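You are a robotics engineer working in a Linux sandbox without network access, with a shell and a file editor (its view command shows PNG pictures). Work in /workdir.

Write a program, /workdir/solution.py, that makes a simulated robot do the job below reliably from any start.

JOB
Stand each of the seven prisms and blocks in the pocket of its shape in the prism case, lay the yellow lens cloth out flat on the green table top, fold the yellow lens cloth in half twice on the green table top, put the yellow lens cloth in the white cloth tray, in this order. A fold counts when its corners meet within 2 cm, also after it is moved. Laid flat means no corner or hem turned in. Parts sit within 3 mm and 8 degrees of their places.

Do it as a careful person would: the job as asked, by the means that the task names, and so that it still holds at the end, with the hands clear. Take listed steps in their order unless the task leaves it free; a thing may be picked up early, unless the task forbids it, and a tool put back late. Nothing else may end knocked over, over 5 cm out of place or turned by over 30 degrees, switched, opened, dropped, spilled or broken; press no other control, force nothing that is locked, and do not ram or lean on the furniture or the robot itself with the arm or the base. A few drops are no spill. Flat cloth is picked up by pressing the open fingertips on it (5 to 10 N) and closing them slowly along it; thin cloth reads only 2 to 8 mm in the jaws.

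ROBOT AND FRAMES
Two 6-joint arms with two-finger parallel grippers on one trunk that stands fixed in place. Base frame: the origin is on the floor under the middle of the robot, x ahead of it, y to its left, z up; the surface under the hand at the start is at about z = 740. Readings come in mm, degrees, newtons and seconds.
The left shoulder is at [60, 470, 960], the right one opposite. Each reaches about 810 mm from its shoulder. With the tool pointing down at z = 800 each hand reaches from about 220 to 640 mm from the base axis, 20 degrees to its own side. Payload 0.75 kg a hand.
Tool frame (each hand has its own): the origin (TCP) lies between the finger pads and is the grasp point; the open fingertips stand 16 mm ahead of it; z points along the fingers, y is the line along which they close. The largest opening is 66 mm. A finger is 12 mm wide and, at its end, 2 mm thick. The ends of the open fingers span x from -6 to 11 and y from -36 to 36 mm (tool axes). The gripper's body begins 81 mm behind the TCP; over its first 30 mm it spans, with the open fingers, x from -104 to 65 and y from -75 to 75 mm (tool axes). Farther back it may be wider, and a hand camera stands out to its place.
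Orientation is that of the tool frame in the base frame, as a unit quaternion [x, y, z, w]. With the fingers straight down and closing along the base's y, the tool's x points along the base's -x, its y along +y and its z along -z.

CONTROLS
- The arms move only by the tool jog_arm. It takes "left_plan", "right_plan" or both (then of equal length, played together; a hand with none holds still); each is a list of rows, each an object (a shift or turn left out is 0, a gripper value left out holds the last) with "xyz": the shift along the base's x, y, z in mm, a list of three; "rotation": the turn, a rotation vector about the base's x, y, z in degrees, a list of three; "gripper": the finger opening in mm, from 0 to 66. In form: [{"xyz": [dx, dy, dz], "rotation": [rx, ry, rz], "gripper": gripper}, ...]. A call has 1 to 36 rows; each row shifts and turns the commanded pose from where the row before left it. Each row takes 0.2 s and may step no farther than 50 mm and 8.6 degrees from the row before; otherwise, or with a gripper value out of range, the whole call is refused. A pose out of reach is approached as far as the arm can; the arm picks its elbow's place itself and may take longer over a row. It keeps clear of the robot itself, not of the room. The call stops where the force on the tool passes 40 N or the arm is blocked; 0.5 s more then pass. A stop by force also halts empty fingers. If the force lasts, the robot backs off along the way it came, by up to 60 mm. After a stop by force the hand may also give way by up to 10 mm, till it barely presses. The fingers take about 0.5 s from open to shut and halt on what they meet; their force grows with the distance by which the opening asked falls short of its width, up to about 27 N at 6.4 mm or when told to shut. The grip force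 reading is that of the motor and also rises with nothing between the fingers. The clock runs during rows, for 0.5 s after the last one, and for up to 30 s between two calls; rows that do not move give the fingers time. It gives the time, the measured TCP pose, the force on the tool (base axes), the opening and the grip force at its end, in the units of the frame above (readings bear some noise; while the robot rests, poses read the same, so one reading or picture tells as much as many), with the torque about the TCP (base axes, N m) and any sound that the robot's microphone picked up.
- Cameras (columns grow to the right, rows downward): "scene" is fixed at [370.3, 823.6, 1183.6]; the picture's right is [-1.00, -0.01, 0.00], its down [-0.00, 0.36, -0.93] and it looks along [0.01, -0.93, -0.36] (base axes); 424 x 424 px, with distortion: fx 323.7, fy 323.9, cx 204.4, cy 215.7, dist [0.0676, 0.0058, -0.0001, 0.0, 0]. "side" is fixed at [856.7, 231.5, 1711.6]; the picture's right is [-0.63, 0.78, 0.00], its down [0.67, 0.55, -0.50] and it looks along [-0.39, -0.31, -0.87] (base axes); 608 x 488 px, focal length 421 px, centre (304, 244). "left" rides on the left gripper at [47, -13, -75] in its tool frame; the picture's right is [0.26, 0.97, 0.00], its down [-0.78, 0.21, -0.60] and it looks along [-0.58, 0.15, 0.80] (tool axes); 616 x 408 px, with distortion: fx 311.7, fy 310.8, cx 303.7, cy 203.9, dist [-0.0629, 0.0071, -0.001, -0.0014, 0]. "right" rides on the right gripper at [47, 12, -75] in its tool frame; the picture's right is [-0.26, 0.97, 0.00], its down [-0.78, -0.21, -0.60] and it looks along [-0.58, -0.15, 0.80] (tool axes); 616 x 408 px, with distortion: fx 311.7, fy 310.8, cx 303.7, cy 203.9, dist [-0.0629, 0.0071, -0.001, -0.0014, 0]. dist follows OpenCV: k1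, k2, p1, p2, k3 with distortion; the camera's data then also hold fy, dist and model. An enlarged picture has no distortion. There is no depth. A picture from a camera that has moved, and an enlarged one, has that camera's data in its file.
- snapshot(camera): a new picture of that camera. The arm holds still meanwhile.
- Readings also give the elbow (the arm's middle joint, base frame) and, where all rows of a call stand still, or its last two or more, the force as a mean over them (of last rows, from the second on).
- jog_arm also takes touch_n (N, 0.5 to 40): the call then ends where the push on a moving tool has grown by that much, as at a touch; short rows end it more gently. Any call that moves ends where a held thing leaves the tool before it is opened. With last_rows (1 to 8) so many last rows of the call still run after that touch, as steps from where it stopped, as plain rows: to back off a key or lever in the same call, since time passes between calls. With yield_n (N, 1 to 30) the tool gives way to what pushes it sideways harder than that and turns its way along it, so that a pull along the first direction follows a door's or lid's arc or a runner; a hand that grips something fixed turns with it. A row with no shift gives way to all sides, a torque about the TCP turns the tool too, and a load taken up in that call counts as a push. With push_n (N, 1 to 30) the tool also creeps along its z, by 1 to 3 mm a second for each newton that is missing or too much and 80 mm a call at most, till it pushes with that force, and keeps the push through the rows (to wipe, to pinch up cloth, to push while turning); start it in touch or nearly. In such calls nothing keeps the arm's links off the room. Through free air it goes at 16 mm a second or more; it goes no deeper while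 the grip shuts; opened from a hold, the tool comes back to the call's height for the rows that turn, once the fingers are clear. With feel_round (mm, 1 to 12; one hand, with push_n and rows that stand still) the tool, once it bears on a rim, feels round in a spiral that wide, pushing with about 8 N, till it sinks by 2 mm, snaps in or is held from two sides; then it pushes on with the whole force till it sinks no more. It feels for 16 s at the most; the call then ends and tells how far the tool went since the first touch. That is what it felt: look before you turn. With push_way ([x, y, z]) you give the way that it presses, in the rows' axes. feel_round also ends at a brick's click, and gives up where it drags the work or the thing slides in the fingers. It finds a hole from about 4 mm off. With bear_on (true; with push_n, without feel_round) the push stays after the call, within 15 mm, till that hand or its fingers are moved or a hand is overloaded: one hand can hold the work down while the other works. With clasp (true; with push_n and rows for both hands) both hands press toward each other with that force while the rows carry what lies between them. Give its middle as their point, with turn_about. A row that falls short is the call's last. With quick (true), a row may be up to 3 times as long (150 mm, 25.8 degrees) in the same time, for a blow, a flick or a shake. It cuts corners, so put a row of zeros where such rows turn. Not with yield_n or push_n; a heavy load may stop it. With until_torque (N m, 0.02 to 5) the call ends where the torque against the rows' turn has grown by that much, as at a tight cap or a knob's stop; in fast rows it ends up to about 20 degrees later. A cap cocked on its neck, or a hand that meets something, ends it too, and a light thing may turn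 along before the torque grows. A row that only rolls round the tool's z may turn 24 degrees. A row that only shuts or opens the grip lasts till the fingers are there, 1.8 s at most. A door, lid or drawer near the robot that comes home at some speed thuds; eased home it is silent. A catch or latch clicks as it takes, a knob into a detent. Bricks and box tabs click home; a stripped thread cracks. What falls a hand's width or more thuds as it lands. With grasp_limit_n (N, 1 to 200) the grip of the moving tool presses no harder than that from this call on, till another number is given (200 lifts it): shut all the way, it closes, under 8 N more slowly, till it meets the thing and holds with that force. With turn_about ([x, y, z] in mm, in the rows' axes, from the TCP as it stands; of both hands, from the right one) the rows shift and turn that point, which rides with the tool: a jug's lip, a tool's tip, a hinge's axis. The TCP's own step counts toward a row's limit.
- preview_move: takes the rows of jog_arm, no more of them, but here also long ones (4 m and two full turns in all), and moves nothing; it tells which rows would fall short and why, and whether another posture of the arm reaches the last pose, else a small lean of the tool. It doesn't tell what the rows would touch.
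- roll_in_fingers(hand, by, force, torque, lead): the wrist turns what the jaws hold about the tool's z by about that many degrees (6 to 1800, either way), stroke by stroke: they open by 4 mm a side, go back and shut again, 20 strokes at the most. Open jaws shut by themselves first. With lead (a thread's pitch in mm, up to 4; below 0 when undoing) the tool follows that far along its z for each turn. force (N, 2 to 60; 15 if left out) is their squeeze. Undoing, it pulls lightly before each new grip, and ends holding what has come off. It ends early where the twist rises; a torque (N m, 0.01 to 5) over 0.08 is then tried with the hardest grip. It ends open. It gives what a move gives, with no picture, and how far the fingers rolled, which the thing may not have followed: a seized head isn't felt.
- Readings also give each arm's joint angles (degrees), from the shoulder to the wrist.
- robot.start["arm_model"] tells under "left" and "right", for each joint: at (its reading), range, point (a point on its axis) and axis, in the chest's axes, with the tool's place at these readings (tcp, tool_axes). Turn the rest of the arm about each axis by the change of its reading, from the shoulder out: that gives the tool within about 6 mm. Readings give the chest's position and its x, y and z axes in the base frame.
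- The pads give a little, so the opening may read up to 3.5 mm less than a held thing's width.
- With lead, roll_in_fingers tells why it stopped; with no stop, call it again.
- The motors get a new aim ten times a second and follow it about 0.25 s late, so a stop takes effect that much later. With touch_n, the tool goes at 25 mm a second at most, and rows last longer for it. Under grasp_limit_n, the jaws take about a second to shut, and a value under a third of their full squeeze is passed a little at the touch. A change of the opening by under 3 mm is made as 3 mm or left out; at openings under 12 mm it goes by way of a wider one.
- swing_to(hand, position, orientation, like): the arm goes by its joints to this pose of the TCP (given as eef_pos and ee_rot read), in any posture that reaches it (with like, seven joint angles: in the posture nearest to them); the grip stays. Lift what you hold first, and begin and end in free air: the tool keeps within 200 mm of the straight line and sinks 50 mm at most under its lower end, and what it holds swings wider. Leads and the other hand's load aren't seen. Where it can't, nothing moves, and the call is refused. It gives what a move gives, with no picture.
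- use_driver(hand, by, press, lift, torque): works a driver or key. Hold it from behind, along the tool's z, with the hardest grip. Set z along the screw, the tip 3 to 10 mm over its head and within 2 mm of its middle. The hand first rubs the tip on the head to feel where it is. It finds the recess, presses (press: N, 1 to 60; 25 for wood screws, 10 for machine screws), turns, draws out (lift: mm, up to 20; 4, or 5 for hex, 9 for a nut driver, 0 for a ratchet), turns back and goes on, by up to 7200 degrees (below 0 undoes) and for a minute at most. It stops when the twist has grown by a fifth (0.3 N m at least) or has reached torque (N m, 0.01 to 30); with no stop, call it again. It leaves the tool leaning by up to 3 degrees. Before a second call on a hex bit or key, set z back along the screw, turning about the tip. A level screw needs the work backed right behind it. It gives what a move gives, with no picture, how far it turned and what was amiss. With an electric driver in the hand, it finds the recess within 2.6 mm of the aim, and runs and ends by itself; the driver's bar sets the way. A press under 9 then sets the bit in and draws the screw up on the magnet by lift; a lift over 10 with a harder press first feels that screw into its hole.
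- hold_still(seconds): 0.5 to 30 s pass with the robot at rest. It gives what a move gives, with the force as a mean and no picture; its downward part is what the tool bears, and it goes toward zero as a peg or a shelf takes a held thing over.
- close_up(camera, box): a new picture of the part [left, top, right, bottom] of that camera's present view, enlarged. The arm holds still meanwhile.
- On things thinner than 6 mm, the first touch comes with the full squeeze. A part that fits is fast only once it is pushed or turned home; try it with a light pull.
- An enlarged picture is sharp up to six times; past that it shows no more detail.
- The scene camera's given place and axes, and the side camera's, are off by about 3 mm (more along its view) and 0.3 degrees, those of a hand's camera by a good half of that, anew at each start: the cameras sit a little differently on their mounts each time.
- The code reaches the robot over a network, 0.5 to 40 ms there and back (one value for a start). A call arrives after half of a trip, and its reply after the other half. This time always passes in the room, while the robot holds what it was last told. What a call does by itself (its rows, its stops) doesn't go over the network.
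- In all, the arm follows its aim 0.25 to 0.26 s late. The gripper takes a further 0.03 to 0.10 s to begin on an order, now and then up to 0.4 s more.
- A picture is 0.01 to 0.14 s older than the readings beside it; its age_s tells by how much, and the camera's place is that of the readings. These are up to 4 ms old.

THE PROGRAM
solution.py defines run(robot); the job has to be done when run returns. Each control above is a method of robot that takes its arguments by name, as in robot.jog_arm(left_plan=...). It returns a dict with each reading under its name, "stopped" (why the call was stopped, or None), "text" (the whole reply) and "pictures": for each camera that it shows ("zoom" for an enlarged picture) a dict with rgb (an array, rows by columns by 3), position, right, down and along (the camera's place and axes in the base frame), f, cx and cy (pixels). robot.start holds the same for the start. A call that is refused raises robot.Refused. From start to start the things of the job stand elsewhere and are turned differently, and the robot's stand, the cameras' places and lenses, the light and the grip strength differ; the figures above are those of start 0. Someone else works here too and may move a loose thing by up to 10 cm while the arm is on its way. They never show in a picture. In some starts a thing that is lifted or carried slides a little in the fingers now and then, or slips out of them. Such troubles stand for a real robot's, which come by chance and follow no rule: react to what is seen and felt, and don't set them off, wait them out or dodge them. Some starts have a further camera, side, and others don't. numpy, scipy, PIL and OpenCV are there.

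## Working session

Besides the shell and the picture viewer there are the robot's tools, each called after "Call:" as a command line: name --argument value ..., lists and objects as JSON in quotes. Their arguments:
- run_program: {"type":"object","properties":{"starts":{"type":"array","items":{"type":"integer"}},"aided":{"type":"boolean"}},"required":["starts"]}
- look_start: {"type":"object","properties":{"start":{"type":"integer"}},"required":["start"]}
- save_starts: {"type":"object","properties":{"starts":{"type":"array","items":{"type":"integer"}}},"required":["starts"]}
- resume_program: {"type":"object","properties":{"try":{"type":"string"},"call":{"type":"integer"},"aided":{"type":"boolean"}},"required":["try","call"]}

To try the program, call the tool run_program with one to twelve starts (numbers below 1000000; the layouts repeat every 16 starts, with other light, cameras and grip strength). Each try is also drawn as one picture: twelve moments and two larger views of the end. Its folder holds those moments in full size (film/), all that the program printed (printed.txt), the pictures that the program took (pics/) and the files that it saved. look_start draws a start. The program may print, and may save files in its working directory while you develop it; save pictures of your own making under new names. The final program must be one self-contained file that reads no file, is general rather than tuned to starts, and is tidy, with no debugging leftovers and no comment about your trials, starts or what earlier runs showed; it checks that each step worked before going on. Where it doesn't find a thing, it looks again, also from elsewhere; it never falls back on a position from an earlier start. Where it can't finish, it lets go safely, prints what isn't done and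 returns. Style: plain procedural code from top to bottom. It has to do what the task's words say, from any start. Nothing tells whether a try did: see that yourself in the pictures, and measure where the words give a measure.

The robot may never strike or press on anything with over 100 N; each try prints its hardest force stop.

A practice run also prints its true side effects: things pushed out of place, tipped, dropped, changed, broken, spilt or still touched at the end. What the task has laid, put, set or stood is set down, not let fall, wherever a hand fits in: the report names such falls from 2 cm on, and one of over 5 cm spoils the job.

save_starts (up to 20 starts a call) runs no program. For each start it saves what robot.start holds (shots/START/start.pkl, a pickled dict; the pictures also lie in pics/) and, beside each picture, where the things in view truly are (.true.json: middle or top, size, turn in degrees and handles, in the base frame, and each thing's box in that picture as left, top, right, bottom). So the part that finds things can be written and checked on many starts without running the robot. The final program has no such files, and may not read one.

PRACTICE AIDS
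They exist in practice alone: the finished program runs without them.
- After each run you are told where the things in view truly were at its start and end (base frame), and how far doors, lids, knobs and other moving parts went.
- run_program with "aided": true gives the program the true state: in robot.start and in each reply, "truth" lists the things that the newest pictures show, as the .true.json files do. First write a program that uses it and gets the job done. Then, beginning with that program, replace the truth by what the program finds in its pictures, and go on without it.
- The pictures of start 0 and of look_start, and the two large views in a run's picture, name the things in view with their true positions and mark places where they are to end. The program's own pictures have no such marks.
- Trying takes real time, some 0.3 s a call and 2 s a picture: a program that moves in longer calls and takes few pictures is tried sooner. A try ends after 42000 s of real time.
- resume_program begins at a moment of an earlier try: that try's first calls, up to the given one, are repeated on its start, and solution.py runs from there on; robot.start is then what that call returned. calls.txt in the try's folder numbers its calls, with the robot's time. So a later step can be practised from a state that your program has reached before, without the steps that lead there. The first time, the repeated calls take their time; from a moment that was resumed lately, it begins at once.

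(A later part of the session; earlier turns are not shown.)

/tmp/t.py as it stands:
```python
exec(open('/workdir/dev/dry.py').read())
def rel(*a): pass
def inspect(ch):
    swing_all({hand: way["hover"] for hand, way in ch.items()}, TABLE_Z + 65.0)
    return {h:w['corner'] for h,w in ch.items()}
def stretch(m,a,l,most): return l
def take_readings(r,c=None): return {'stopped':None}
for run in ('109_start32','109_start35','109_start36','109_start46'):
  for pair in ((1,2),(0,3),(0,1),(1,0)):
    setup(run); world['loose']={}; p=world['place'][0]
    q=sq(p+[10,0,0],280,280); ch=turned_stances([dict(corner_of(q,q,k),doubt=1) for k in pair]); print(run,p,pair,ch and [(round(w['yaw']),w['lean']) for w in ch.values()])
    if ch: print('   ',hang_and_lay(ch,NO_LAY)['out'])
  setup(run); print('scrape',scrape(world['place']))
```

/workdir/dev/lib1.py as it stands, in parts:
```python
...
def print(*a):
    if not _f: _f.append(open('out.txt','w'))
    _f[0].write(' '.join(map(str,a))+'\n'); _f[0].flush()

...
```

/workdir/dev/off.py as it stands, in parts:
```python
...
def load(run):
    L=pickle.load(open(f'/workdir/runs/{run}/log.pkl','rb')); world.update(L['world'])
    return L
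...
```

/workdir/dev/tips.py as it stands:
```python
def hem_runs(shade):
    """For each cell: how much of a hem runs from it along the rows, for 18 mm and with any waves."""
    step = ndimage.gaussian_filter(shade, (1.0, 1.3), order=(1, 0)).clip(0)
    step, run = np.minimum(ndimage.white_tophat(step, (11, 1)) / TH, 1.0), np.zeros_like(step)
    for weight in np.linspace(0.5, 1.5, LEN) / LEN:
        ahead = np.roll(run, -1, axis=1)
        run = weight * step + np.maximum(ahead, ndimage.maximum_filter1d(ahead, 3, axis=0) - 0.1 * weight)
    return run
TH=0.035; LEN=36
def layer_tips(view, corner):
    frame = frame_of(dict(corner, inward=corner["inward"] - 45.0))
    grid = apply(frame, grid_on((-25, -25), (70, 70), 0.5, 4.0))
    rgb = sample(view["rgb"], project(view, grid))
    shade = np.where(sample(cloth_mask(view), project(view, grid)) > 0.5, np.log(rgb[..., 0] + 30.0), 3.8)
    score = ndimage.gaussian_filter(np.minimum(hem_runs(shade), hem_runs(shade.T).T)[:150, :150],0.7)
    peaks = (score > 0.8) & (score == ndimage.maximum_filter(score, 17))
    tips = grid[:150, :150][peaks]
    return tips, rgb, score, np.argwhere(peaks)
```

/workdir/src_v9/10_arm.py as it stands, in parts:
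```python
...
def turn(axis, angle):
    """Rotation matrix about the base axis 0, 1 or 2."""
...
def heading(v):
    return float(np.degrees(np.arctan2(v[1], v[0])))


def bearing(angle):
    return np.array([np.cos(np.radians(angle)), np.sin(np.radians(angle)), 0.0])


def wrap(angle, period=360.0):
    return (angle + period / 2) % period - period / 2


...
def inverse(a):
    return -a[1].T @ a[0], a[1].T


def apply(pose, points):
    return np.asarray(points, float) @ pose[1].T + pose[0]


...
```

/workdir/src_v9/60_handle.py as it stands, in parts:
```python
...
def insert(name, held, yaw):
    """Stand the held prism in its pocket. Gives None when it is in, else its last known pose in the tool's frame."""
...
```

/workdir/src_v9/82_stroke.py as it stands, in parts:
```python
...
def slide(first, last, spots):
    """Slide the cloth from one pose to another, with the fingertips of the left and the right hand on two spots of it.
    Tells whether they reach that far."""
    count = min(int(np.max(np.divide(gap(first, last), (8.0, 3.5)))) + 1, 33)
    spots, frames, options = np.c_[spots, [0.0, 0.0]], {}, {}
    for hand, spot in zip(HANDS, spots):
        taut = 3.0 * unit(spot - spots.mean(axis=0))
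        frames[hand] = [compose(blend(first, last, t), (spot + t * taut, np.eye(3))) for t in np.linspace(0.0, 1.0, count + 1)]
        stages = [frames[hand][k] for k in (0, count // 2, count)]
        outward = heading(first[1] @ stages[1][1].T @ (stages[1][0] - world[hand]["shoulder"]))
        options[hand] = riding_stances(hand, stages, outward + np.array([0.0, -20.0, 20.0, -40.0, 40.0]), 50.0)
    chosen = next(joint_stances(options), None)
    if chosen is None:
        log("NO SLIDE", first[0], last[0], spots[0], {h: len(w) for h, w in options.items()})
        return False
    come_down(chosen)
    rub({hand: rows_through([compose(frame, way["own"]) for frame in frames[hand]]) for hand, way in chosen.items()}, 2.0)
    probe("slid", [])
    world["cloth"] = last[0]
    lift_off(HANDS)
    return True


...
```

```bash
cd /workdir && cat dev/cj.py | cut -c1-220; cat dev/full.py; cat dev/mk.sh; cat dev/tt.py
```

```text
trace('calibrate_arm','pinch','lay_down','push_tray','scrape','swivel','flatten','fold_over','stow',args=0)
def TC(): return np.array(TRUTH['yellow lens cloth']['own_corners'])
def own():
    t=TRUTH.get('yellow lens cloth'); return t and (np.array(t['own_corners']).astype(int).tolist(),t['lies_open'],t['top_z'])
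_pw=plan_way
def plan_way(*a):
    r=_pw(*a)
    if r is None: log('NO PLAN')
    return r
_sc=see_cloth
def see_cloth():
    world['tag']='watch'; o=_sc(); world['tag']=None
    if o is not None:
        sides,stray=shape_of(o,four_corners(o,0.)); log('SEE area',area_of(o)/9e4,sides.round(),stray,own())
        if area_of(o)>7e4 and TRUTH:
            q=quadrangle(o,0.); T=TC(); s=''
            for k in range(4):
                j=np.linalg.norm(q[k]-T[:,:2],axis=1).argmin(); c=corner_of(o,q,k)
                s+=' | d%2d z%2d s%2d b%2d'%(np.linalg.norm(q[k]-T[j,:2]),T[j,2]-740,c['short'],c['blunt'])
            log('STATE',TRUTH['yellow lens cloth']['lies_open'],'t%d'%(TRUTH['yellow lens cloth']['top_z']-740),s,sides_of(q).round().astype(int),q.mean(0).round().astype(int),round(heading(pose_of(q)[1][:,0])))
    return o
_insp=inspect
def inspect(ch):
    world['tag']='hover'; r=_insp(ch); world['tag']=None
    log(' inspect',{h[0]:(w['corner']['at'].round().tolist(),r and r[h]['at'].round().tolist(),round(w['yaw']),w['lean'],round(w['cost'])) for h,w in ch.items()}); return r
_pc=press_and_close
def press_and_close(ch):
    T=TC() if TRUTH else np.zeros((4,3)); _pc(ch)
    for h,w in ch.items():
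        d=np.linalg.norm(T[:,:2]-w['corner']['at'],axis=1); k=d.argmin(); R=turn(2,-w['corner']['inward']); c=lifted(w['corner']['at'],TABLE_Z)
        log('PINCH',h[0],w['corner'].get('plies',1),int(w['depth']),'off %d lean %d ang %d r %d'%(wrap(w['yaw']+90-w['corner']['inward'],180),w['lean'],w['corner']['angle'],reach_to(h,c)),'k%d d%d z%d'%(k,d[k],T[k,2]-741
PROBE=[True]
def probe(tag,hands):
    if tag.startswith('peek'): return peeks(tag,hands)
    if not PROBE[0]: return
    world['tag']='film:'+tag
    if tag=='tight':
        T=TC(); h=list(hands)[-1]; c=T[np.linalg.norm(T-tip(h),axis=1).argmin()]; look('scene',box_corners(lifted(c,750)+[-15,15,0],[35,35,10])); world['tag']=None; return
    for h in hands: look(h)
    if tag!='look': look('scene',box_corners(lifted(TC().mean(0),770),[130,160,40]))
    world['tag']='film:look' if tag=='look' else None
    if tag!='look': log('  probe',tag,TC().astype(int).tolist(),{h[0]:(tip(h).round().astype(int).tolist(),opening(h)) for h in hands})
def result(tag):
    if not TRUTH: return
    T=TC(); D=np.linalg.norm(T[:,None]-T[None],axis=2); VIEWS[-1]['result']=tag
    log('RES',tag,'max %.0f'%D.max(),['%d/%d: %+.0f %+.0f %+.0f'%(i,j,*(T[i]-T[j])) for i in range(4) for j in range(i) if D[i,j]<80])
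def prepare(robot):
    wake_up(robot); locate_case(); swing('right',rest('right'),grip=66.)
    calibrate_arm('left',['left']); swing('left',rest('left')); calibrate_arm('right',['left','right'])
    for n in OUTLINES:
        if n in TRUTH: world['loose'][n]=(np.array(TRUTH[n]['centre']),np.eye(3))
    clear_place(); checkpoint('cal')
def cloth_job(f=None):
    r=(f or fold_and_stow)(); log('FAILED',r); print(r)
    if r: put_down(world['place'])
    if not r: log('restored',restore_tray())
    result('end')
def run(robot): dev_run(robot,main)
_meas=measures
def measures(quad,outline,depth,length):
    r=_meas(quad,outline,depth,length); T=TC(); D=np.sort(np.linalg.norm(T[:,None]-T[None],axis=2),axis=1)
    worst=D[:,1].max() if length>200 else D.max(); log('   verdict',r,'true %.0f'%worst); return r or worst<40

def rel(tag,targets):
    if not TRUTH: return
    T=TC(); s=''
    for h,t in targets.items():
        s+=' |%s'%h[0]
        for a in range(4):
            d=turn(2,-t['inward'])@(T[a]-lifted(t['at'],741))
            if np.linalg.norm(d)<70: s+=' %d:%+d %+d z%d'%(a,*d.round())
    log('  REL',tag,s)
def low_view(p,h):
    o=[(p-back*bearing(h+e)+(38.-p[2]+740)*UP,h+e+ACROSS['right']*CAMYAW,lean,2*abs(e)+1.5*(110-back)) for back in (110.,90.,70.,50.) for e in (0,-12,12) for lean in (-15,0,15,30)]
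    w=stances('right',[x for x in o if tip_pose(*x[:3])[0][0]>205.],66.)
    return w[0]['q'] if w else None
CAMYAW=10.
def peeks(tag,ks):
    if not ks: return
    outline,quad=see_quadrangle(); VIEWS[-1]['quad']=(tag,quad,outline)
    for k in ks:
        c=corner_of(outline,quad,k); p=pinch_point(c,12.)+4*UP
        if 'tray' in tag: p=p+3*UP
        step_aside(['left'])
        for off,tilt in ((0,8),(-45,55),(0,52),(45,55)):
            q=viewpoint('right',p,210.,sight_line(c['inward']+off,tilt),(300,120)) if tilt<10 else low_view(p,c['inward']+off)
            if q is not None and swing('right',q,TABLE_Z+45.,grip=66.):
                world['tag']='film:'+tag; look('right',box_corners(p+8*bearing(c['inward']),[36,36,5])); VIEWS[-1]['peek']=(tag,k,off,tilt,c,quad); world['tag']=None
        rel(tag,{'right':c})
trace('next_transfer','pick','set_down','put_aside','insert','check_seats','stand_prisms',args=1)
def main(robot):
    wake_up(robot); locate_case(); swing('right',rest('right'),grip=66.)
    calibrate_arm('left',['left']); print('prisms',stand_prisms(),world['readings']['clock'])
    swing('left',rest('left')); calibrate_arm('right',['left','right'])
    checkpoint('prisms'); clear_place(); checkpoint('cal'); cloth_job()
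#!/bin/bash
cd /workdir; cat src/*.py dev/hooks.py dev/trace.py "$@" > solution.py; python3 -m py_compile solution.py
dev/dup.sh
exec(open('/workdir/dev/off.py').read()); exec(open('/workdir/dev/tips.py').read())
ims=[]; offs=eval(sys.argv[1]); tags=sys.argv[2].split(',')
def diam(P): return np.linalg.norm(P[:,None]-P[None],axis=2).max() if len(P) else -1
for r in sorted(sum((glob.glob('/workdir/runs/%s*'%p) for p in sys.argv[3:]),[])):
    run=r.split('/')[-1]; L=load(run)
    for v in L['views']:
        if v.get('peek') and v['peek'][2] in offs and v['peek'][3]>10 and v['peek'][0][5:] in tags:
            tag,k,off,tilt,c,quad=v['peek']; d=dec(v); tips,rgb,score,pk=layer_tips(d,c)
            T=np.array(v['truth']['yellow lens cloth']['own_corners']); T=T[np.linalg.norm(T[:,:2]-c['at'],axis=1)<70]
            sc=((T.mean(0)-d['pose'][0])@d['pose'][1][:,2])/d['focal']; sl=unit(T.mean(0)-d['pose'][0]); fl=lambda P:P-np.outer(P@sl,sl)
            im=cv2.resize(rgb,None,fx=2,fy=2).astype(np.uint8)
            for p in pk: cv2.circle(im,(2*int(p[1]),2*int(p[0])),4,(0,0,255),1); cv2.putText(im,'%d'%(100*score[tuple(p)]),(2*int(p[1])-28,2*int(p[0])),0,0.4,(0,0,255),1)
            cv2.putText(im,'%s %s %d true %d proj %d est %d'%(run[-2:],tag[5:],off,diam(T),diam(fl(T)),diam(fl(tips))),(5,370),0,0.55,(255,0,0),2); ims.append(im)
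show(ims,5,340)
```

```bash
cd /workdir && cat src/20_move.py src/30_see.py | cut -c1-200; grep -n "^def \|^[A-Z_, ]* = " src/10_arm.py | cut -c1-160
```

```text
# ---------------------------------------------------------------- moving the arms

# A joint rests short of its command: its weight sags it, and friction holds it anywhere in a band.
# An arm's "slack" tells where in that band each joint is, from -1 to 1.
SAG = np.array([0.0, 0.17, 0.125, 0.5, 0.6, 0.0])
BAND = np.array([0.15, 0.50, 0.48, 0.12, 0.20, 0.15])
BAND_PER_LOAD = np.array([0.0, 0.09, 0.0, 0.0, 0.0, 0.0])


def friction_band(hand, q):
    return BAND + BAND_PER_LOAD * np.abs(gravity_load(hand, q))


def command_for(hand, q, slack):
    return q - SAG * gravity_load(hand, q) + slack * friction_band(hand, q)


def take_readings(reply, commands=None):
    """Note a reply; `commands` holds the last joint command of each hand that was moved."""
    world["readings"] = reply
    for hand in HANDS:
        arm = world[hand]
        q = read_joints(hand, reply)
        if commands and hand in commands:
            command = q if reply["stopped"] else commands[hand]
            slack = (command - command_for(hand, q, 0.0)) / friction_band(hand, q)
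            arm["slack"] = np.clip(slack, -1.0, 1.0)
        arm["q"] = q
    return reply


def rows_along(hand, path):
    """The rows that lead the joints through `path`, and the last joint command."""
    arm = world[hand]
    q, slack = arm["q"], arm["slack"]
    command = command_for(hand, q, slack)
    pose, rows = chain(hand, command)[0], []
    for target in path:
        moving = np.abs(target - q) > 0.03
        slack, q = np.where(moving, np.sign(target - q), slack), np.where(moving, target, q)
        command = command_for(hand, target, slack)
        ahead = chain(hand, command)[0]
        rows.append({"xyz": ahead[0] - pose[0], "rotation": to_rotvec(ahead[1] @ pose[1].T)})
        pose = ahead
    return rows, command


def within_row_limits(rows):
    """Carry what exceeds a row's limits over to the next row."""
    shift, twist, result = np.zeros(3), np.eye(3), []
    for row in rows:
        shift, twist = shift + row["xyz"], to_matrix(row["rotation"]) @ twist
        step = shift * min(1.0, 49.0 / (np.linalg.norm(shift) + 1e-9))
        rotvec = to_rotvec(twist)
        rotvec *= min(1.0, 8.5 / (np.linalg.norm(rotvec) + 1e-9))
        shift, twist = shift - step, twist @ to_matrix(-rotvec)
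        result.append(dict(row, xyz=step.tolist(), rotation=rotvec.tolist()))
    return result


def follow(paths, grips=None, **options):
    """Lead one or both hands through joint paths of equal length; `grips` gives openings row by row."""
    count = len(next(iter(paths.values())))
    for first in range(0, count, 36):
        plans, commands = {}, {}
        for hand, path in paths.items():
            rows, commands[hand] = rows_along(hand, path[first:first + 36])
            for row, grip in zip(rows, (grips or {}).get(hand, [])[first:first + 36]):
                row["gripper"] = float(np.clip(grip, 0.0, 66.0))
            plans[hand + "_plan"] = within_row_limits(rows)
        reply = take_readings(world["robot"].jog_arm(**plans, **options), commands)
        if reply["stopped"]:
            return False
    return True


def pace(tracks, speed):
    """Rows for dense joint tracks of equal length: at most `speed` mm a row, easing in and out."""
    effort = 0.0
    for hand, track in tracks.items():
        poses = [chain(hand, q)[0] for q in track]
        steps = np.array([gap(a, b) for a, b in zip(poses, poses[1:])])
        swing = np.abs(np.diff(track, axis=0)).max(axis=1)
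        effort = np.maximum(effort, np.max([steps[:, 0] / speed, steps[:, 1] / 7.0, swing / 12.0], axis=0))
    marks = np.r_[0.0, np.cumsum(effort + 1e-9)]
    count = int(np.ceil(marks[-1])) + (2 if marks[-1] > 1.0 else 1 if marks[-1] > 0.3 else 0)
    weights = np.minimum(np.minimum(np.arange(1, count + 1) / 2.0, np.arange(count, 0, -1) / 2.5), 1.0)
    at = np.cumsum(weights) / weights.sum() * marks[-1]
    return {hand: np.array([np.interp(at, marks, joint) for joint in np.array(track).T]).T
            for hand, track in tracks.items()}


def straight_track(hand, poses, q=None, steps=8):
    """Joints along straight lines through `poses`, from q on; None where the arm cannot follow them."""
    track = [world[hand]["q"] if q is None else q]
    for goal in poses:
        origin = tool_at(hand, track[-1])
        for t in np.arange(1, steps + 1) / steps:
            ahead = joints_for(hand, blend(origin, goal, t), track[-1], margin=0.5)
            if ahead is None or np.abs(ahead - track[-1]).max() > 60.0:
                return None
            track.append(ahead)
    return np.array(track)


def move(goals, speed=30.0, grips=None, **options):
    """Move hands in straight lines through their lists of poses. Tells whether they got through."""
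    tracks = {hand: straight_track(hand, poses) for hand, poses in goals.items()}
    if any(track is None for track in tracks.values()):
        return False
    return follow(pace(tracks, speed), {hand: [grip] for hand, grip in (grips or {}).items()}, **options)


def settle(goals, tolerance=1.0, tries=3):
    """Bring hands to their poses, correcting until they are within `tolerance`."""
    for _ in range(tries):
        off = {hand: [pose] for hand, pose in goals.items()
               if np.max(np.array(gap(tool(hand), pose)) / [1.0, 0.6]) > tolerance}
        if not off or not move(off, speed=15.0):
            break
    return all(gap(tool(hand), pose)[0] < 3.0 * tolerance for hand, pose in goals.items())


def set_grips(grips, rows=1, **options):
    """Open or shut fingers, evenly over some rows, with the arms at rest."""
    plans = {hand + "_plan": [{"gripper": float(np.clip(g, 0.0, 66.0))}
                              for g in np.linspace(opening(hand), grip, rows + 1)[1:]]
             for hand, grip in grips.items()}
    return take_readings(world["robot"].jog_arm(**plans, **options))


# A finger's sections in the tool frame: z, least and greatest x, and its inner and outer y from the pad.
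FINGER = np.array([[-75.0, -25, 23, 5, 28], [-51, -36, 27, 4, 28], [-34, -29, 13, 3, 24], [16, -7, 5.5, 0, 2.5]])
# The rest of the hand as boxes (middle and half size): rail, camera, housing and wrist.
BODY = np.array([[[0, 0, -95], [33, 77, 16]], [[42, 0, -89], [23, 25, 11]],
                 [[-75, 0, -118], [40, 27, 22]], [[0, 0, -175], [42, 45, 65]]], float)


def box_corners(centre, half):
    return np.asarray(centre, float) + np.array(list(itertools.product((-1, 1), repeat=3))) * half


def finger_corners(section, gape, side):
    z, x_low, x_high, y_in, y_out = section
    return np.array([[x, side * (gape / 2 + y), z] for x in (x_low, x_high) for y in (y_in, y_out)])


BODY_CORNERS = np.concatenate([box_corners(*box) for box in BODY])


def lowest_point(pose, gape=66.0, load=()):
    """Height of the lowest point of the hand and of the points `load` (tool frame) that it carries."""
    fingers = [finger_corners(section, gape, side) for section in FINGER for side in (-1, 1)]
    return apply(pose, np.concatenate([BODY_CORNERS, *fingers, np.reshape(load, (-1, 3))]))[:, 2].min()


def clearance(pose, gape, points):
    """Distance from the hand, with the space between its fingers, to the nearest of some points."""
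    local = apply(inverse(pose), np.reshape(points, (-1, 3)))
    x, y, z = local.T
    x_low, x_high, _, y_out = (np.interp(z, FINGER[:, 0], column) for column in FINGER[:, 1:].T)
    beyond = [np.c_[np.maximum(x_low - x, x - x_high), np.abs(y) - gape / 2 - y_out, np.abs(z + 30.0) - 46.0]]
    beyond += [np.abs(local - middle) - half for middle, half in BODY]
    return min(np.linalg.norm(part.clip(0), axis=1).min(initial=np.inf) for part in beyond)


def swing_track(hand, goal, floor, load):
    """Joints from here to the joints `goal`, arched to keep the hand above `floor`; a load is kept at that height."""
    track = np.linspace(world[hand]["q"], goal, 25)
    ends = [lowest_point(tool_at(hand, q), load=load) for q in track[[0, -1]]]
    for k, way in enumerate(track[1:-1], 1):
        least = min(floor, ends[0] + 25.0 * k, ends[1] + 25.0 * (24 - k))
        most = max(floor, ends[0] - 10.0 * k, ends[1] - 10.0 * (24 - k)) if len(load) else np.inf
        for _ in range(6):
            pose = tool_at(hand, way)
            height = lowest_point(pose, load=load)
            lack = np.clip(height, least, most) - height
            if abs(lack) < 1.0:
                break
            way[1] -= np.degrees(lack / max(np.linalg.norm((pose[0] - world[hand]["shoulder"])[:2]), 250.0))
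    return track


def swing(hand, goal, floor=TABLE_Z + 70.0, speed=45.0, grip=None, load=()):
    """Take a hand through free air to the joints `goal`. Tells whether it arrived."""
    for _ in range(2):
        follow(pace({hand: swing_track(hand, goal, floor, load)}, speed), None if grip is None else {hand: [grip]})
        if gap(tool(hand), tool_at(hand, goal))[0] < 15.0 and np.abs(world[hand]["q"] - goal).max() < 25.0:
            return True
    return False


# ---------------------------------------------------------------- pictures

def as_view(picture):
    """A picture free of distortion, with its camera's pose and lens."""
    rgb, focal = np.asarray(picture["rgb"]), float(picture["f"])
    centre = np.array([picture["cx"], picture["cy"]]) - 0.5
    if picture.get("dist") is not None:
        lens = np.array([[focal, 0, centre[0]], [0, picture.get("fy", focal), centre[1]], [0, 0, 1.0]])
        plain = np.array([[focal, 0, centre[0]], [0, focal, centre[1]], [0, 0, 1.0]])
        maps = cv2.initUndistortRectifyMap(lens, np.asarray(picture["dist"], float), None, plain,
                                           rgb.shape[1::-1], cv2.CV_32FC1)
        rgb = cv2.remap(rgb, *maps, cv2.INTER_CUBIC, borderMode=cv2.BORDER_REPLICATE)
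    u, _, vt = np.linalg.svd(np.array([picture["right"], picture["down"], picture["along"]], float).T)
    return {"rgb": rgb.astype(np.float32), "focal": focal, "centre": centre,
            "pose": (np.array(picture["position"], float), u @ vt)}


def project(view, points):
    local = (np.asarray(points, float) - view["pose"][0]) @ view["pose"][1]
    return local[..., :2] / np.maximum(local[..., 2:], 1e-3) * view["focal"] + view["centre"]


def on_plane(view, pixels, z):
    """Where the rays through these pixels meet the height z."""
    flat = (np.asarray(pixels, float) - view["centre"]) / view["focal"]
    rays = np.concatenate([flat, np.ones_like(flat[..., :1])], axis=-1) @ view["pose"][1].T
    return view["pose"][0] + rays * (z - view["pose"][0][2]) / np.minimum(rays[..., 2:], -1e-3)


def inside(view, pixels, border=0.0):
    height, width = view["rgb"].shape[:2]
    return np.all((pixels >= border) & (pixels <= np.array([width, height]) - 1 - border), axis=-1)


def sample(image, pixels):
    """Values of an image at a two-dimensional array of pixels; zero outside."""
    pixels = np.clip(pixels, -1e4, 1e4).astype(np.float32)
    return cv2.remap(image.astype(np.float32, copy=False), pixels[..., 0], pixels[..., 1], cv2.INTER_LINEAR)


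def bare_view(camera):
    """What a camera would see now, without taking the picture."""
    view = dict(world["lenses"][camera])
    if camera in HANDS:
        view["pose"] = compose(tool(camera), camera_mount(camera))
    return view


def look(camera, around=None):
    """Take a picture, enlarged on the points `around` if any are given."""
    whole, box = bare_view(camera), None
    if around is not None:
        size, pixels = np.array(whole["rgb"].shape[1::-1]), project(whole, around)
        low, high = np.clip(pixels.min(axis=0), 0, size), np.clip(pixels.max(axis=0), 0, size)
        half = size * max(((high - low) / size).max(), 1 / 6) / 2
        middle = np.clip((low + high) / 2, half, size - half)
        if half[0] < 0.42 * size[0]:
            box = [int(round(v)) for v in np.r_[middle - half, middle + half]]
    if box is None:
        view = as_view(world["robot"].snapshot(camera=camera)["pictures"][camera])
    else:
        view = as_view(world["robot"].close_up(camera=camera, box=box)["pictures"]["zoom"])
    view["camera"] = camera
    if camera in HANDS:
        view.update(pose=whole["pose"], q=world[camera]["q"].copy(), opening=opening(camera))
    return view


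def grid_on(low, high, step, z):
    """Points on a level plane: rows run along y, columns along x."""
    x, y = np.meshgrid(np.arange(low[0], high[0], step), np.arange(low[1], high[1], step))
    return np.stack([x, y, np.full_like(x, z)], axis=-1)


def edge_normals(view, points, tangents):
    """Pixels of points on edges, and the edges' normals in the picture."""
    pixels = project(view, points)
    along = unit(project(view, points + 0.1 * tangents) - pixels)
    return pixels, np.c_[-along[:, 1], along[:, 0]]


def edge_slopes(view, points, normals, pivot):
    """How far points move along their normals, in pixels, for a shift (mm) and turn (degrees) about `pivot`."""
    position, R = view["pose"]
    local = (points - position) @ R
    depth = local[:, 2:]
    per_mm = np.c_[normals, -(normals * local[:, :2]).sum(axis=1, keepdims=True) / depth] @ R.T * view["focal"] / depth
    return np.c_[per_mm, np.radians(np.cross(points - pivot, per_mm))]


def strongest_step(strength, offsets):
    """For each row of edge strengths: the offset of its peak, to a fraction of a pixel, and the peak's height."""
    peak, height = strength.argmax(axis=1), strength.max(axis=1)
    close = np.abs(offsets - offsets[peak][:, None]) < 1.6
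    weight = np.clip(strength - 0.6 * height[:, None], 0, None) * close + 1e-9
    return (weight * offsets).sum(axis=1) / weight.sum(axis=1), height * (peak > 0) * (peak < len(offsets) - 1)


def robust_step(slopes, misses, scale, prior, step=0.0):
    """Least squares that shrugs off misses well beyond `scale`. Gives the step and its information."""
    step = step + np.zeros(slopes.shape[1])
    for width in (3.0, 2.0, 1.4, 1.0, 1.0):
        weight = 1.0 / (1.0 + ((misses - slopes @ step) / (width * scale)) ** 2) ** 2
        information = slopes.T @ (slopes * weight[:, None]) + prior
        step = np.linalg.solve(information, slopes.T @ (weight * misses))
    return step, information


def nudged(pose, step):
    return pose[0] + step[:3], to_matrix(step[3:]) @ pose[1]


def viewpoint(hand, target, distance, direction, pixel=(300, 150), roll=None):
    """Joints that put `target` at that pixel of the hand's camera, seen as nearly as possible from
    `distance` along `direction`. `roll` asks for a heading of the tool. None if there are none."""
    lens, mount, best = world["lenses"][hand], camera_mount(hand), (np.inf, None)
    ray = mount[1] @ unit(np.r_[(np.array(pixel) - lens["centre"]) / lens["focal"], 1.0])
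    away = unit(lifted(target - world[hand]["shoulder"], 0.0))
    for give in (0.0, 0.15, 0.3, 0.5, 0.8, 1.2):
        sight = unit(unit(direction) + give * away)
        base = Rotation.align_vectors([sight], [ray])[0].as_matrix()
        for spin in range(0, 360, 20):
            R = to_matrix(sight * spin) @ base
            pose = (target - sight * distance * (1 + 0.3 * give) - R @ mount[0], R)
            q = posture_for(hand, pose, margin=3.0)
            if q is None or lowest_point(pose) < TABLE_Z + 75.0 or pose[0][0] < 240.0:
                continue
            cost = 200.0 * give + 0.25 * np.abs(q - world[hand]["q"]).max() + 0.1 * abs(q[3])
            cost += 0.0 if roll is None else abs(wrap(heading(R[:, 1]) - 90.0 - roll))
            best = min(best, (cost, q), key=lambda option: option[0])
    return best[1]
14:HANDS = ("left", "right")
15:TABLE_Z = 740.0
16:UP = np.array([0.0, 0.0, 1.0])
24:def unit(v):
29:def turn(axis, angle):
33:    R = np.eye(3)
39:def to_matrix(rotvec):
43:def to_rotvec(R):
47:def heading(v):
51:def bearing(angle):
55:def wrap(angle, period=360.0):
59:def lifted(xy, z):
63:def pointing(yaw, lean=0.0):
68:def compose(a, b):
72:def inverse(a):
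76:def apply(pose, points):
80:def blend(a, b, t):
84:def gap(a, b):
91:UPPER_ARM, ELBOW_SET, FOREARM, HAND_LENGTH = 305.9, 11.22, 299.9, 199.8
92:JOINTS = [0, 1, 3, 4, 5, 6]
93:JOINT_LOW = np.array([-175.0, -104.0, 25.0, -175.0, -105.0, -175.0])
94:JOINT_HIGH = np.array([175.0, 70.0, 178.0, 175.0, 126.0, 175.0])
95:SENSE = {"left": np.array([-1, 1, 1, -1, 1, -1.0]), "right": np.ones(6)}
96:TOOL_AXES = turn(1, 90.0)
97:USUAL_WRIST = np.array([0.0, 0.0, 0.0, 0.0, 90.0, 0.0])
100:def chain(hand, q):
107:    R = forearm @ turn(0, q[3]) @ turn(1, q[4]) @ turn(0, q[5]) @ TOOL_AXES
111:def ideal_joints(hand, pose, near):
120:    W = (turn(2, waist) @ turn(1, pitch)).T @ pose[1] @ TOOL_AXES.T
128:def gravity_load(hand, q):
142:ZEROS, FLEX, FOOT_SHIFT, FOOT_TILT, LENS_SHIFT, LENS_TILT = (
144:CALIBRATION_SPREAD = np.array([1.0, 0.8, 0.8, 3.0, 2.0, 3.0] + [0.01, 0.06, 0.1, 0.5, 0.5, 0.01]
148:def foot_pose(hand, calibration):
153:def tool_at(hand, q, calibration=None, load=None):
160:def camera_mount(hand, calibration=None):
166:def joints_for(hand, pose, near=None, margin=2.0):
178:def posture_for(hand, pose, margin=2.0):
184:def tool(hand):
188:def opening(hand):
192:def read_joints(hand, readings):
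195:    R = Rotation.from_quat(readings[hand + "_ee_rot"]).as_matrix()
```

```bash
cd /workdir && cat dev/hooks.py | cut -c1-200; cat dev/dry.py | cut -c1-200; cat dev/off.py | cut -c1-200; cat dev/lay.py | cut -c1-200
```

```text
# ================= DEV HOOKS (not in the final program)
import pickle as _pk, time as _tm, traceback as _tb
VERBOSE=False; _out=[]; VIEWS=[]; MOVES=[]; TRUTH={}
def log(*a):
    if not _out: _out.append(open('out.txt','w'))
    np.set_printoptions(precision=2,suppress=True,linewidth=200)
    _out[0].write('[%d %.0fs] '%(_Rob.n,world.get('readings',{}).get('clock',0))+' '.join(('%.2f'%x if isinstance(x,float) else str(x)) for x in a)+'\n'); _out[0].flush()
class _Rob:
    n=0
    def __init__(s,r): s.r=r; s.start=r.start; s.Refused=r.Refused; s.note(r.start)
    def note(s,o):
        for t in o.get('truth') or []: TRUTH[t['name']]=t
    def __getattr__(s,name):
        def f(**k):
            o=getattr(s.r,name)(**k); _Rob.n+=1; s.note(o)
            if o.get('stopped'): log('STOPPED',name,o['stopped'][:150])
            if k.get('push_n') and VERBOSE: log('TEXT',o['text'][:900].replace('\n',' | '))
            for key in o:
                if 'short' in key: log('SHORT',key,str(o[key])[:150])
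            return o
        return f
_look=look
def look(camera,around=None):
    v=_look(camera,around); v['n']=_Rob.n
    VIEWS.append(dict(v,rgb=cv2.imencode('.png',v['rgb'].astype(np.uint8))[1],tag=world.get('tag'),truth=dict(TRUTH)))
    return v
_follow=follow
def follow(paths,grips=None,**o):
    before={h:(world[h]['q'].copy(),world[h]['slack'].copy()) for h in paths}
    r=_follow(paths,grips,**o)
    for h in paths: MOVES.append((h,before[h],np.array(paths[h]),world[h]['q'].copy(),r,o))
    return r
def dump():
    _pk.dump(dict(views=VIEWS,moves=MOVES,world={k:v for k,v in world.items() if k not in('robot','readings')},truth=TRUTH,ckpt=CKPT),open('log.pkl','wb'))
def dev_run(robot,fn):
    try: fn(_Rob(robot))
    except Exception: log(_tb.format_exc()); print("EXC",_tb.format_exc()[-200:])
    finally: log('cpu',_tm.process_time()); dump()
CKPT={}
def checkpoint(name):
    w={k:v for k,v in world.items() if k not in('robot','surveyed','lenses')}
    w['readings']={k:v for k,v in w['readings'].items() if k not in('pictures','truth')}
    w['lenses']={c:dict(v,rgb=v['rgb'].shape) for c,v in world['lenses'].items()}
    CKPT[name]=(_Rob.n,_pk.dumps(w)); log('CHECKPOINT',name,_Rob.n)
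def restore(robot,blob):
    import base64,zlib
    n,b=_pk.loads(zlib.decompress(base64.b64decode(blob))); world.update(_pk.loads(b)); _Rob.n=n; world['robot']=robot
    for v in world['lenses'].values(): v['rgb']=np.zeros(v['rgb'],np.float32)
exec(open('/workdir/dev/off.py').read())
def log(*a): print('    ',*a)
def probe(*a): pass
def checkpoint(*a): pass
def result(*a): pass
def follow(paths,grips=None,**o):
    for h,p in paths.items():
        world[h]['q']=np.array(p[-1])
        if grips and h in grips: world['readings'][h+'_opening']=grips[h][-1]
    return True
_st=straight_track
def straight_track(*a,**k):
    r=_st(*a,**k)
    if r is None and len(a)<3: print('   !! no track',a[0],a[1][-1][0].round())
    return r
class Rob:
    def jog_arm(s,**k):
        for h in HANDS:
            rows=k.get(h+'_plan')
            if rows:
                assert len(rows)<=36; p,R=tool(h)
                for r in rows:
                    json.dumps(r); p=p+r.get('xyz',[0,0,0]); R=to_matrix(r.get('rotation',[0,0,0]))@R
                    assert np.linalg.norm(r.get('rotation',0))<=8.6
                    if 'gripper' in r: world['readings'][h+'_opening']=max(r['gripper'],2.0)
                    q=joints_for(h,(p,R),margin=0)
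                    if q is None: print('   !! rub out of reach',h,p); break
                    world[h]['q']=q
def take_readings(r,c=None): return r
def setup(run):
    L=load(run); world['robot']=Rob(); world['readings']={'left_opening':66.,'right_opening':66.}; world.setdefault('edge',230.)
    for h in HANDS: world[h]['q']=rest(h)
    return L
def sq(c,w=290.,d=290.): return rectangle((np.array(c,float),np.eye(3)),d,w)[:,:2]
import glob,pickle,sys,time,json
import os; os.path.exists("/workdir/v/a.png") and os.remove("/workdir/v/a.png")
exec(''.join(open(f).read() for f in sorted(glob.glob('/workdir/src/*.py'))))
np.set_printoptions(precision=2,suppress=True,linewidth=200)
class Fake:
    def __init__(s,n): s.start=pickle.load(open(f'/workdir/shots/{n%16}/start.pkl','rb'))
def truth0(n): return {t['name']:t for t in json.load(open(f'/workdir/shots/{n%16}/pics/000_side.true.json'))['things']}
def load(run):
    L=pickle.load(open(f'/workdir/runs/{run}/log.pkl','rb')); world.update(L['world'])
    return L
def dec(v): return dict(v,rgb=cv2.imdecode(v['rgb'],1).astype(np.float32))
def show(ims,cols,w=None,fn='/workdir/v/a.png'):
    ims=[np.clip(i,0,255).astype(np.uint8) for i in ims]; ims=[np.dstack([i]*3) if i.ndim==2 else i for i in ims]
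    w=w or 1800//cols; h=int(w*ims[0].shape[0]/ims[0].shape[1]); o=[]
    for im in ims:
        s=min(w/im.shape[1],h/im.shape[0]); im=cv2.resize(im,None,fx=s,fy=s,interpolation=cv2.INTER_AREA)[:h,:w]; b=np.zeros((h,w,3),np.uint8); b[:im.shape[0],:im.shape[1]]=im; o.append(b)
    while len(o)%cols: o.append(np.zeros((h,w,3),np.uint8))
    cv2.imwrite(fn,np.vstack([np.hstack(o[i:i+cols]) for i in range(0,len(o),cols)])[:,:,::-1])
def draw_prism(im,view,name,pose,col=(255,0,0)):
    fr=wire_frame(name,1.5); w=edges_in_sight(fr,apply(inverse(pose),view['pose'][0]))
    for p in project(view,apply(pose,fr[0][w>0])): cv2.circle(im,(int(p[0]*8),int(p[1]*8)),6,col,-1,cv2.LINE_AA,3)
    return im
def u8(v): return np.ascontiguousarray(np.clip(v['rgb'],0,255).astype(np.uint8))
# lay.py NNN : corner offsets per layer (u outward from the last fold, v outward from the first, z), relative to the bottom corner
import sys,glob,pickle,numpy as np
rows={}; C=lambda t:np.array(t['own_corners'])
for pre in sys.argv[1:]:
  for r in sorted(glob.glob('/workdir/runs/%s*'%pre)):
    try: L=pickle.load(open(r+'/log.pkl','rb'))
    except Exception: continue
    s=''
    for v in L['views']:
        k=v.get('result'); t=v['truth'].get('yellow lens cloth')
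        if k=='brought':
            b=C(t)
            if t['lies_open']>0.8: up1=b[:,0]<b[:,0].mean()
            else: b2=b; up2=b[:,0]<b[:,0].mean()
        if k=='fold2' and t['lies_open']<0.36:
            order=[int(np.flatnonzero(m)[0]) if m.any() else 0 for m in (~up1&~up2,up1&~up2,up1&up2,~up1&up2)]
            d=b2[order[1]]-b2[order[0]]; e=b2[order[2]]-b2[order[3]]
            s+='\n'+r[-11:]+' strip 2:%+3d%+3d%3d 3:%+3d%+3d%3d'%(d[0],-d[1],d[2],-e[0],-e[1],e[2])
        if k in('fold2','stowed') and t['lies_open']<0.36:
            T=C(t); Q=np.array(t['corners'])[:,:2]; a=Q[1]-Q[0]; a=np.degrees(np.arctan2(a[1],a[0])); a=np.radians((a+45)%90-45+180*(k=='stowed')*0)
            if k=='stowed':
                o=T[:,:2].mean(0)-Q.mean(0); h=np.arctan2(o[1],o[0])+np.pi/4; a+=np.round((h-a)/(np.pi/2))*np.pi/2
            M=np.array([[np.cos(a),np.sin(a),0],[np.sin(a),-np.cos(a),0],[0,0,1]]); D=(T[order[1:]]-T[order[0]])@M.T
            m=np.linalg.norm(T[:,None]-T[None],axis=2).max(); m2=np.linalg.norm(T[:,None,:2]-T[None,:,:2],axis=2).max()
            s+=' | %s %2d/%2d'%(k[0],m,m2)+''.join('  %+3d%+3d%3d'%tuple(x) for x in D.round())
            if m<45: rows.setdefault(k,[]).append(D.ravel())
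    print(s[1:] or r[-11:]+' -')
for k,v in rows.items(): print(k,'mean',np.mean(v,0).round().reshape(3,3).tolist(),'sd',np.std(v,0).round().reshape(3,3).tolist())
```

```bash
cd /workdir && python3 - <<'E'
import sys; sys.path.insert(0,'dev'); from ed import F
f=F('src/82_stroke.py')
f.rep("outward + np.array([0.0, -20.0, 20.0, -40.0, 40.0]), 50.0)","outward + 20.0 * np.array([0, -1, 1, -2, 2, -3, 3, -4, 4]), 50.0)")
E
python3 /tmp/t.py 2>&1 | grep -i "scrape\|NO SLIDE\|!!" | cut -c1-200
cat > /tmp/t2.py <<'E'
exec(open('/workdir/dev/off.py').read())
def tt(points,out,L):
    P=np.concatenate([np.linspace(a,b,20) for a,b in zip(points,points[1:])])
    tail=P[0]-L*bearing(out)
    for p in P:
        h=heading(p-tail); tail=p-L*bearing(h)
    return h
for r in sorted(glob.glob('/workdir/runs/109*')):
    L=load(r.split('/')[-1])
    for v in L['views']:
        if v.get('result')=='stowed':
            t=v['truth']['yellow lens cloth']; tr=[x for k,x in v['truth'].items() if 'tray' in k][0]
            fr=(np.array(tr.get('centre',tr.get('top')),float),turn(2,wrap(tr['turn'] if 'turn' in tr else tr['yaw'],90))) if False else None
            print(r[-2:],tr if 0 else '',end='')
            c=np.array(tr.get('centre') or tr.get('top'),float); a=[tr[k] for k in tr if 'turn' in k or 'yaw' in k][0]
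            fr=(c,turn(2,wrap(a,90))); T=apply(inverse(fr),np.array(t['own_corners'])); Q=apply(inverse(fr),np.array(t['corners']))
            print(c[:2],round(wrap(a,90)),T.mean(0)[:2].round(),Q.mean(0)[:2].round(),round(heading(Q.mean(0)-T.mean(0))))
old=np.array([[-75,260,0],[-75, 185, 14], [-75, 155, 48], [-70, 100, 54], [-45, 40, 50], [0, -12, 42], [50, -50, 28]],float)
new=np.array([[-75,260,0],[-75, 185, 14], [-75, 155, 48], [-75, 100, 54], [-65, 25, 50], [-35, -28, 42], [10, -48, 28],[55,-52,0]],float)
for L in (90,110,130,150): print(L,tt(old,-90,L),tt(new,-90,L))
E
python3 /tmp/t2.py 2>&1 | cut -c1-200
```

```text
scrape True
scrape True
scrape True
scrape True
32 [ 388. -608.] 6 [-35.  88.] [17.  8.] -57
33 [ 360. -431.] -18 [-30.  88.] [22. 11.] -56
34 [ 385. -575.] 11 [-30.  87.] [21. 10.] -56
35 [ 361. -424.] -15 [ 9. 84.] [33.  9.] -72
36 [ 389. -534.] 6 [-29.  84.] [21.  7.] -57
37 [ 379. -435.] -9 [-34.  77.] [17. -3.] -57
39 [ 361. -498.] -9 [-43.  89.] [10. 15.] -54
40 [ 374. -424.] -13 [-7. 90.] [27.  9.] -67
41 [ 442. -433.] 26 [-28.  84.] [23. 13.] -54
90 -50.22457030972294 -36.094126476964696
110 -53.558587142344514 -42.05183578524136
130 -56.50271326742847 -46.98226815506931
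150 -59.08143814987901 -51.0845477805133
```

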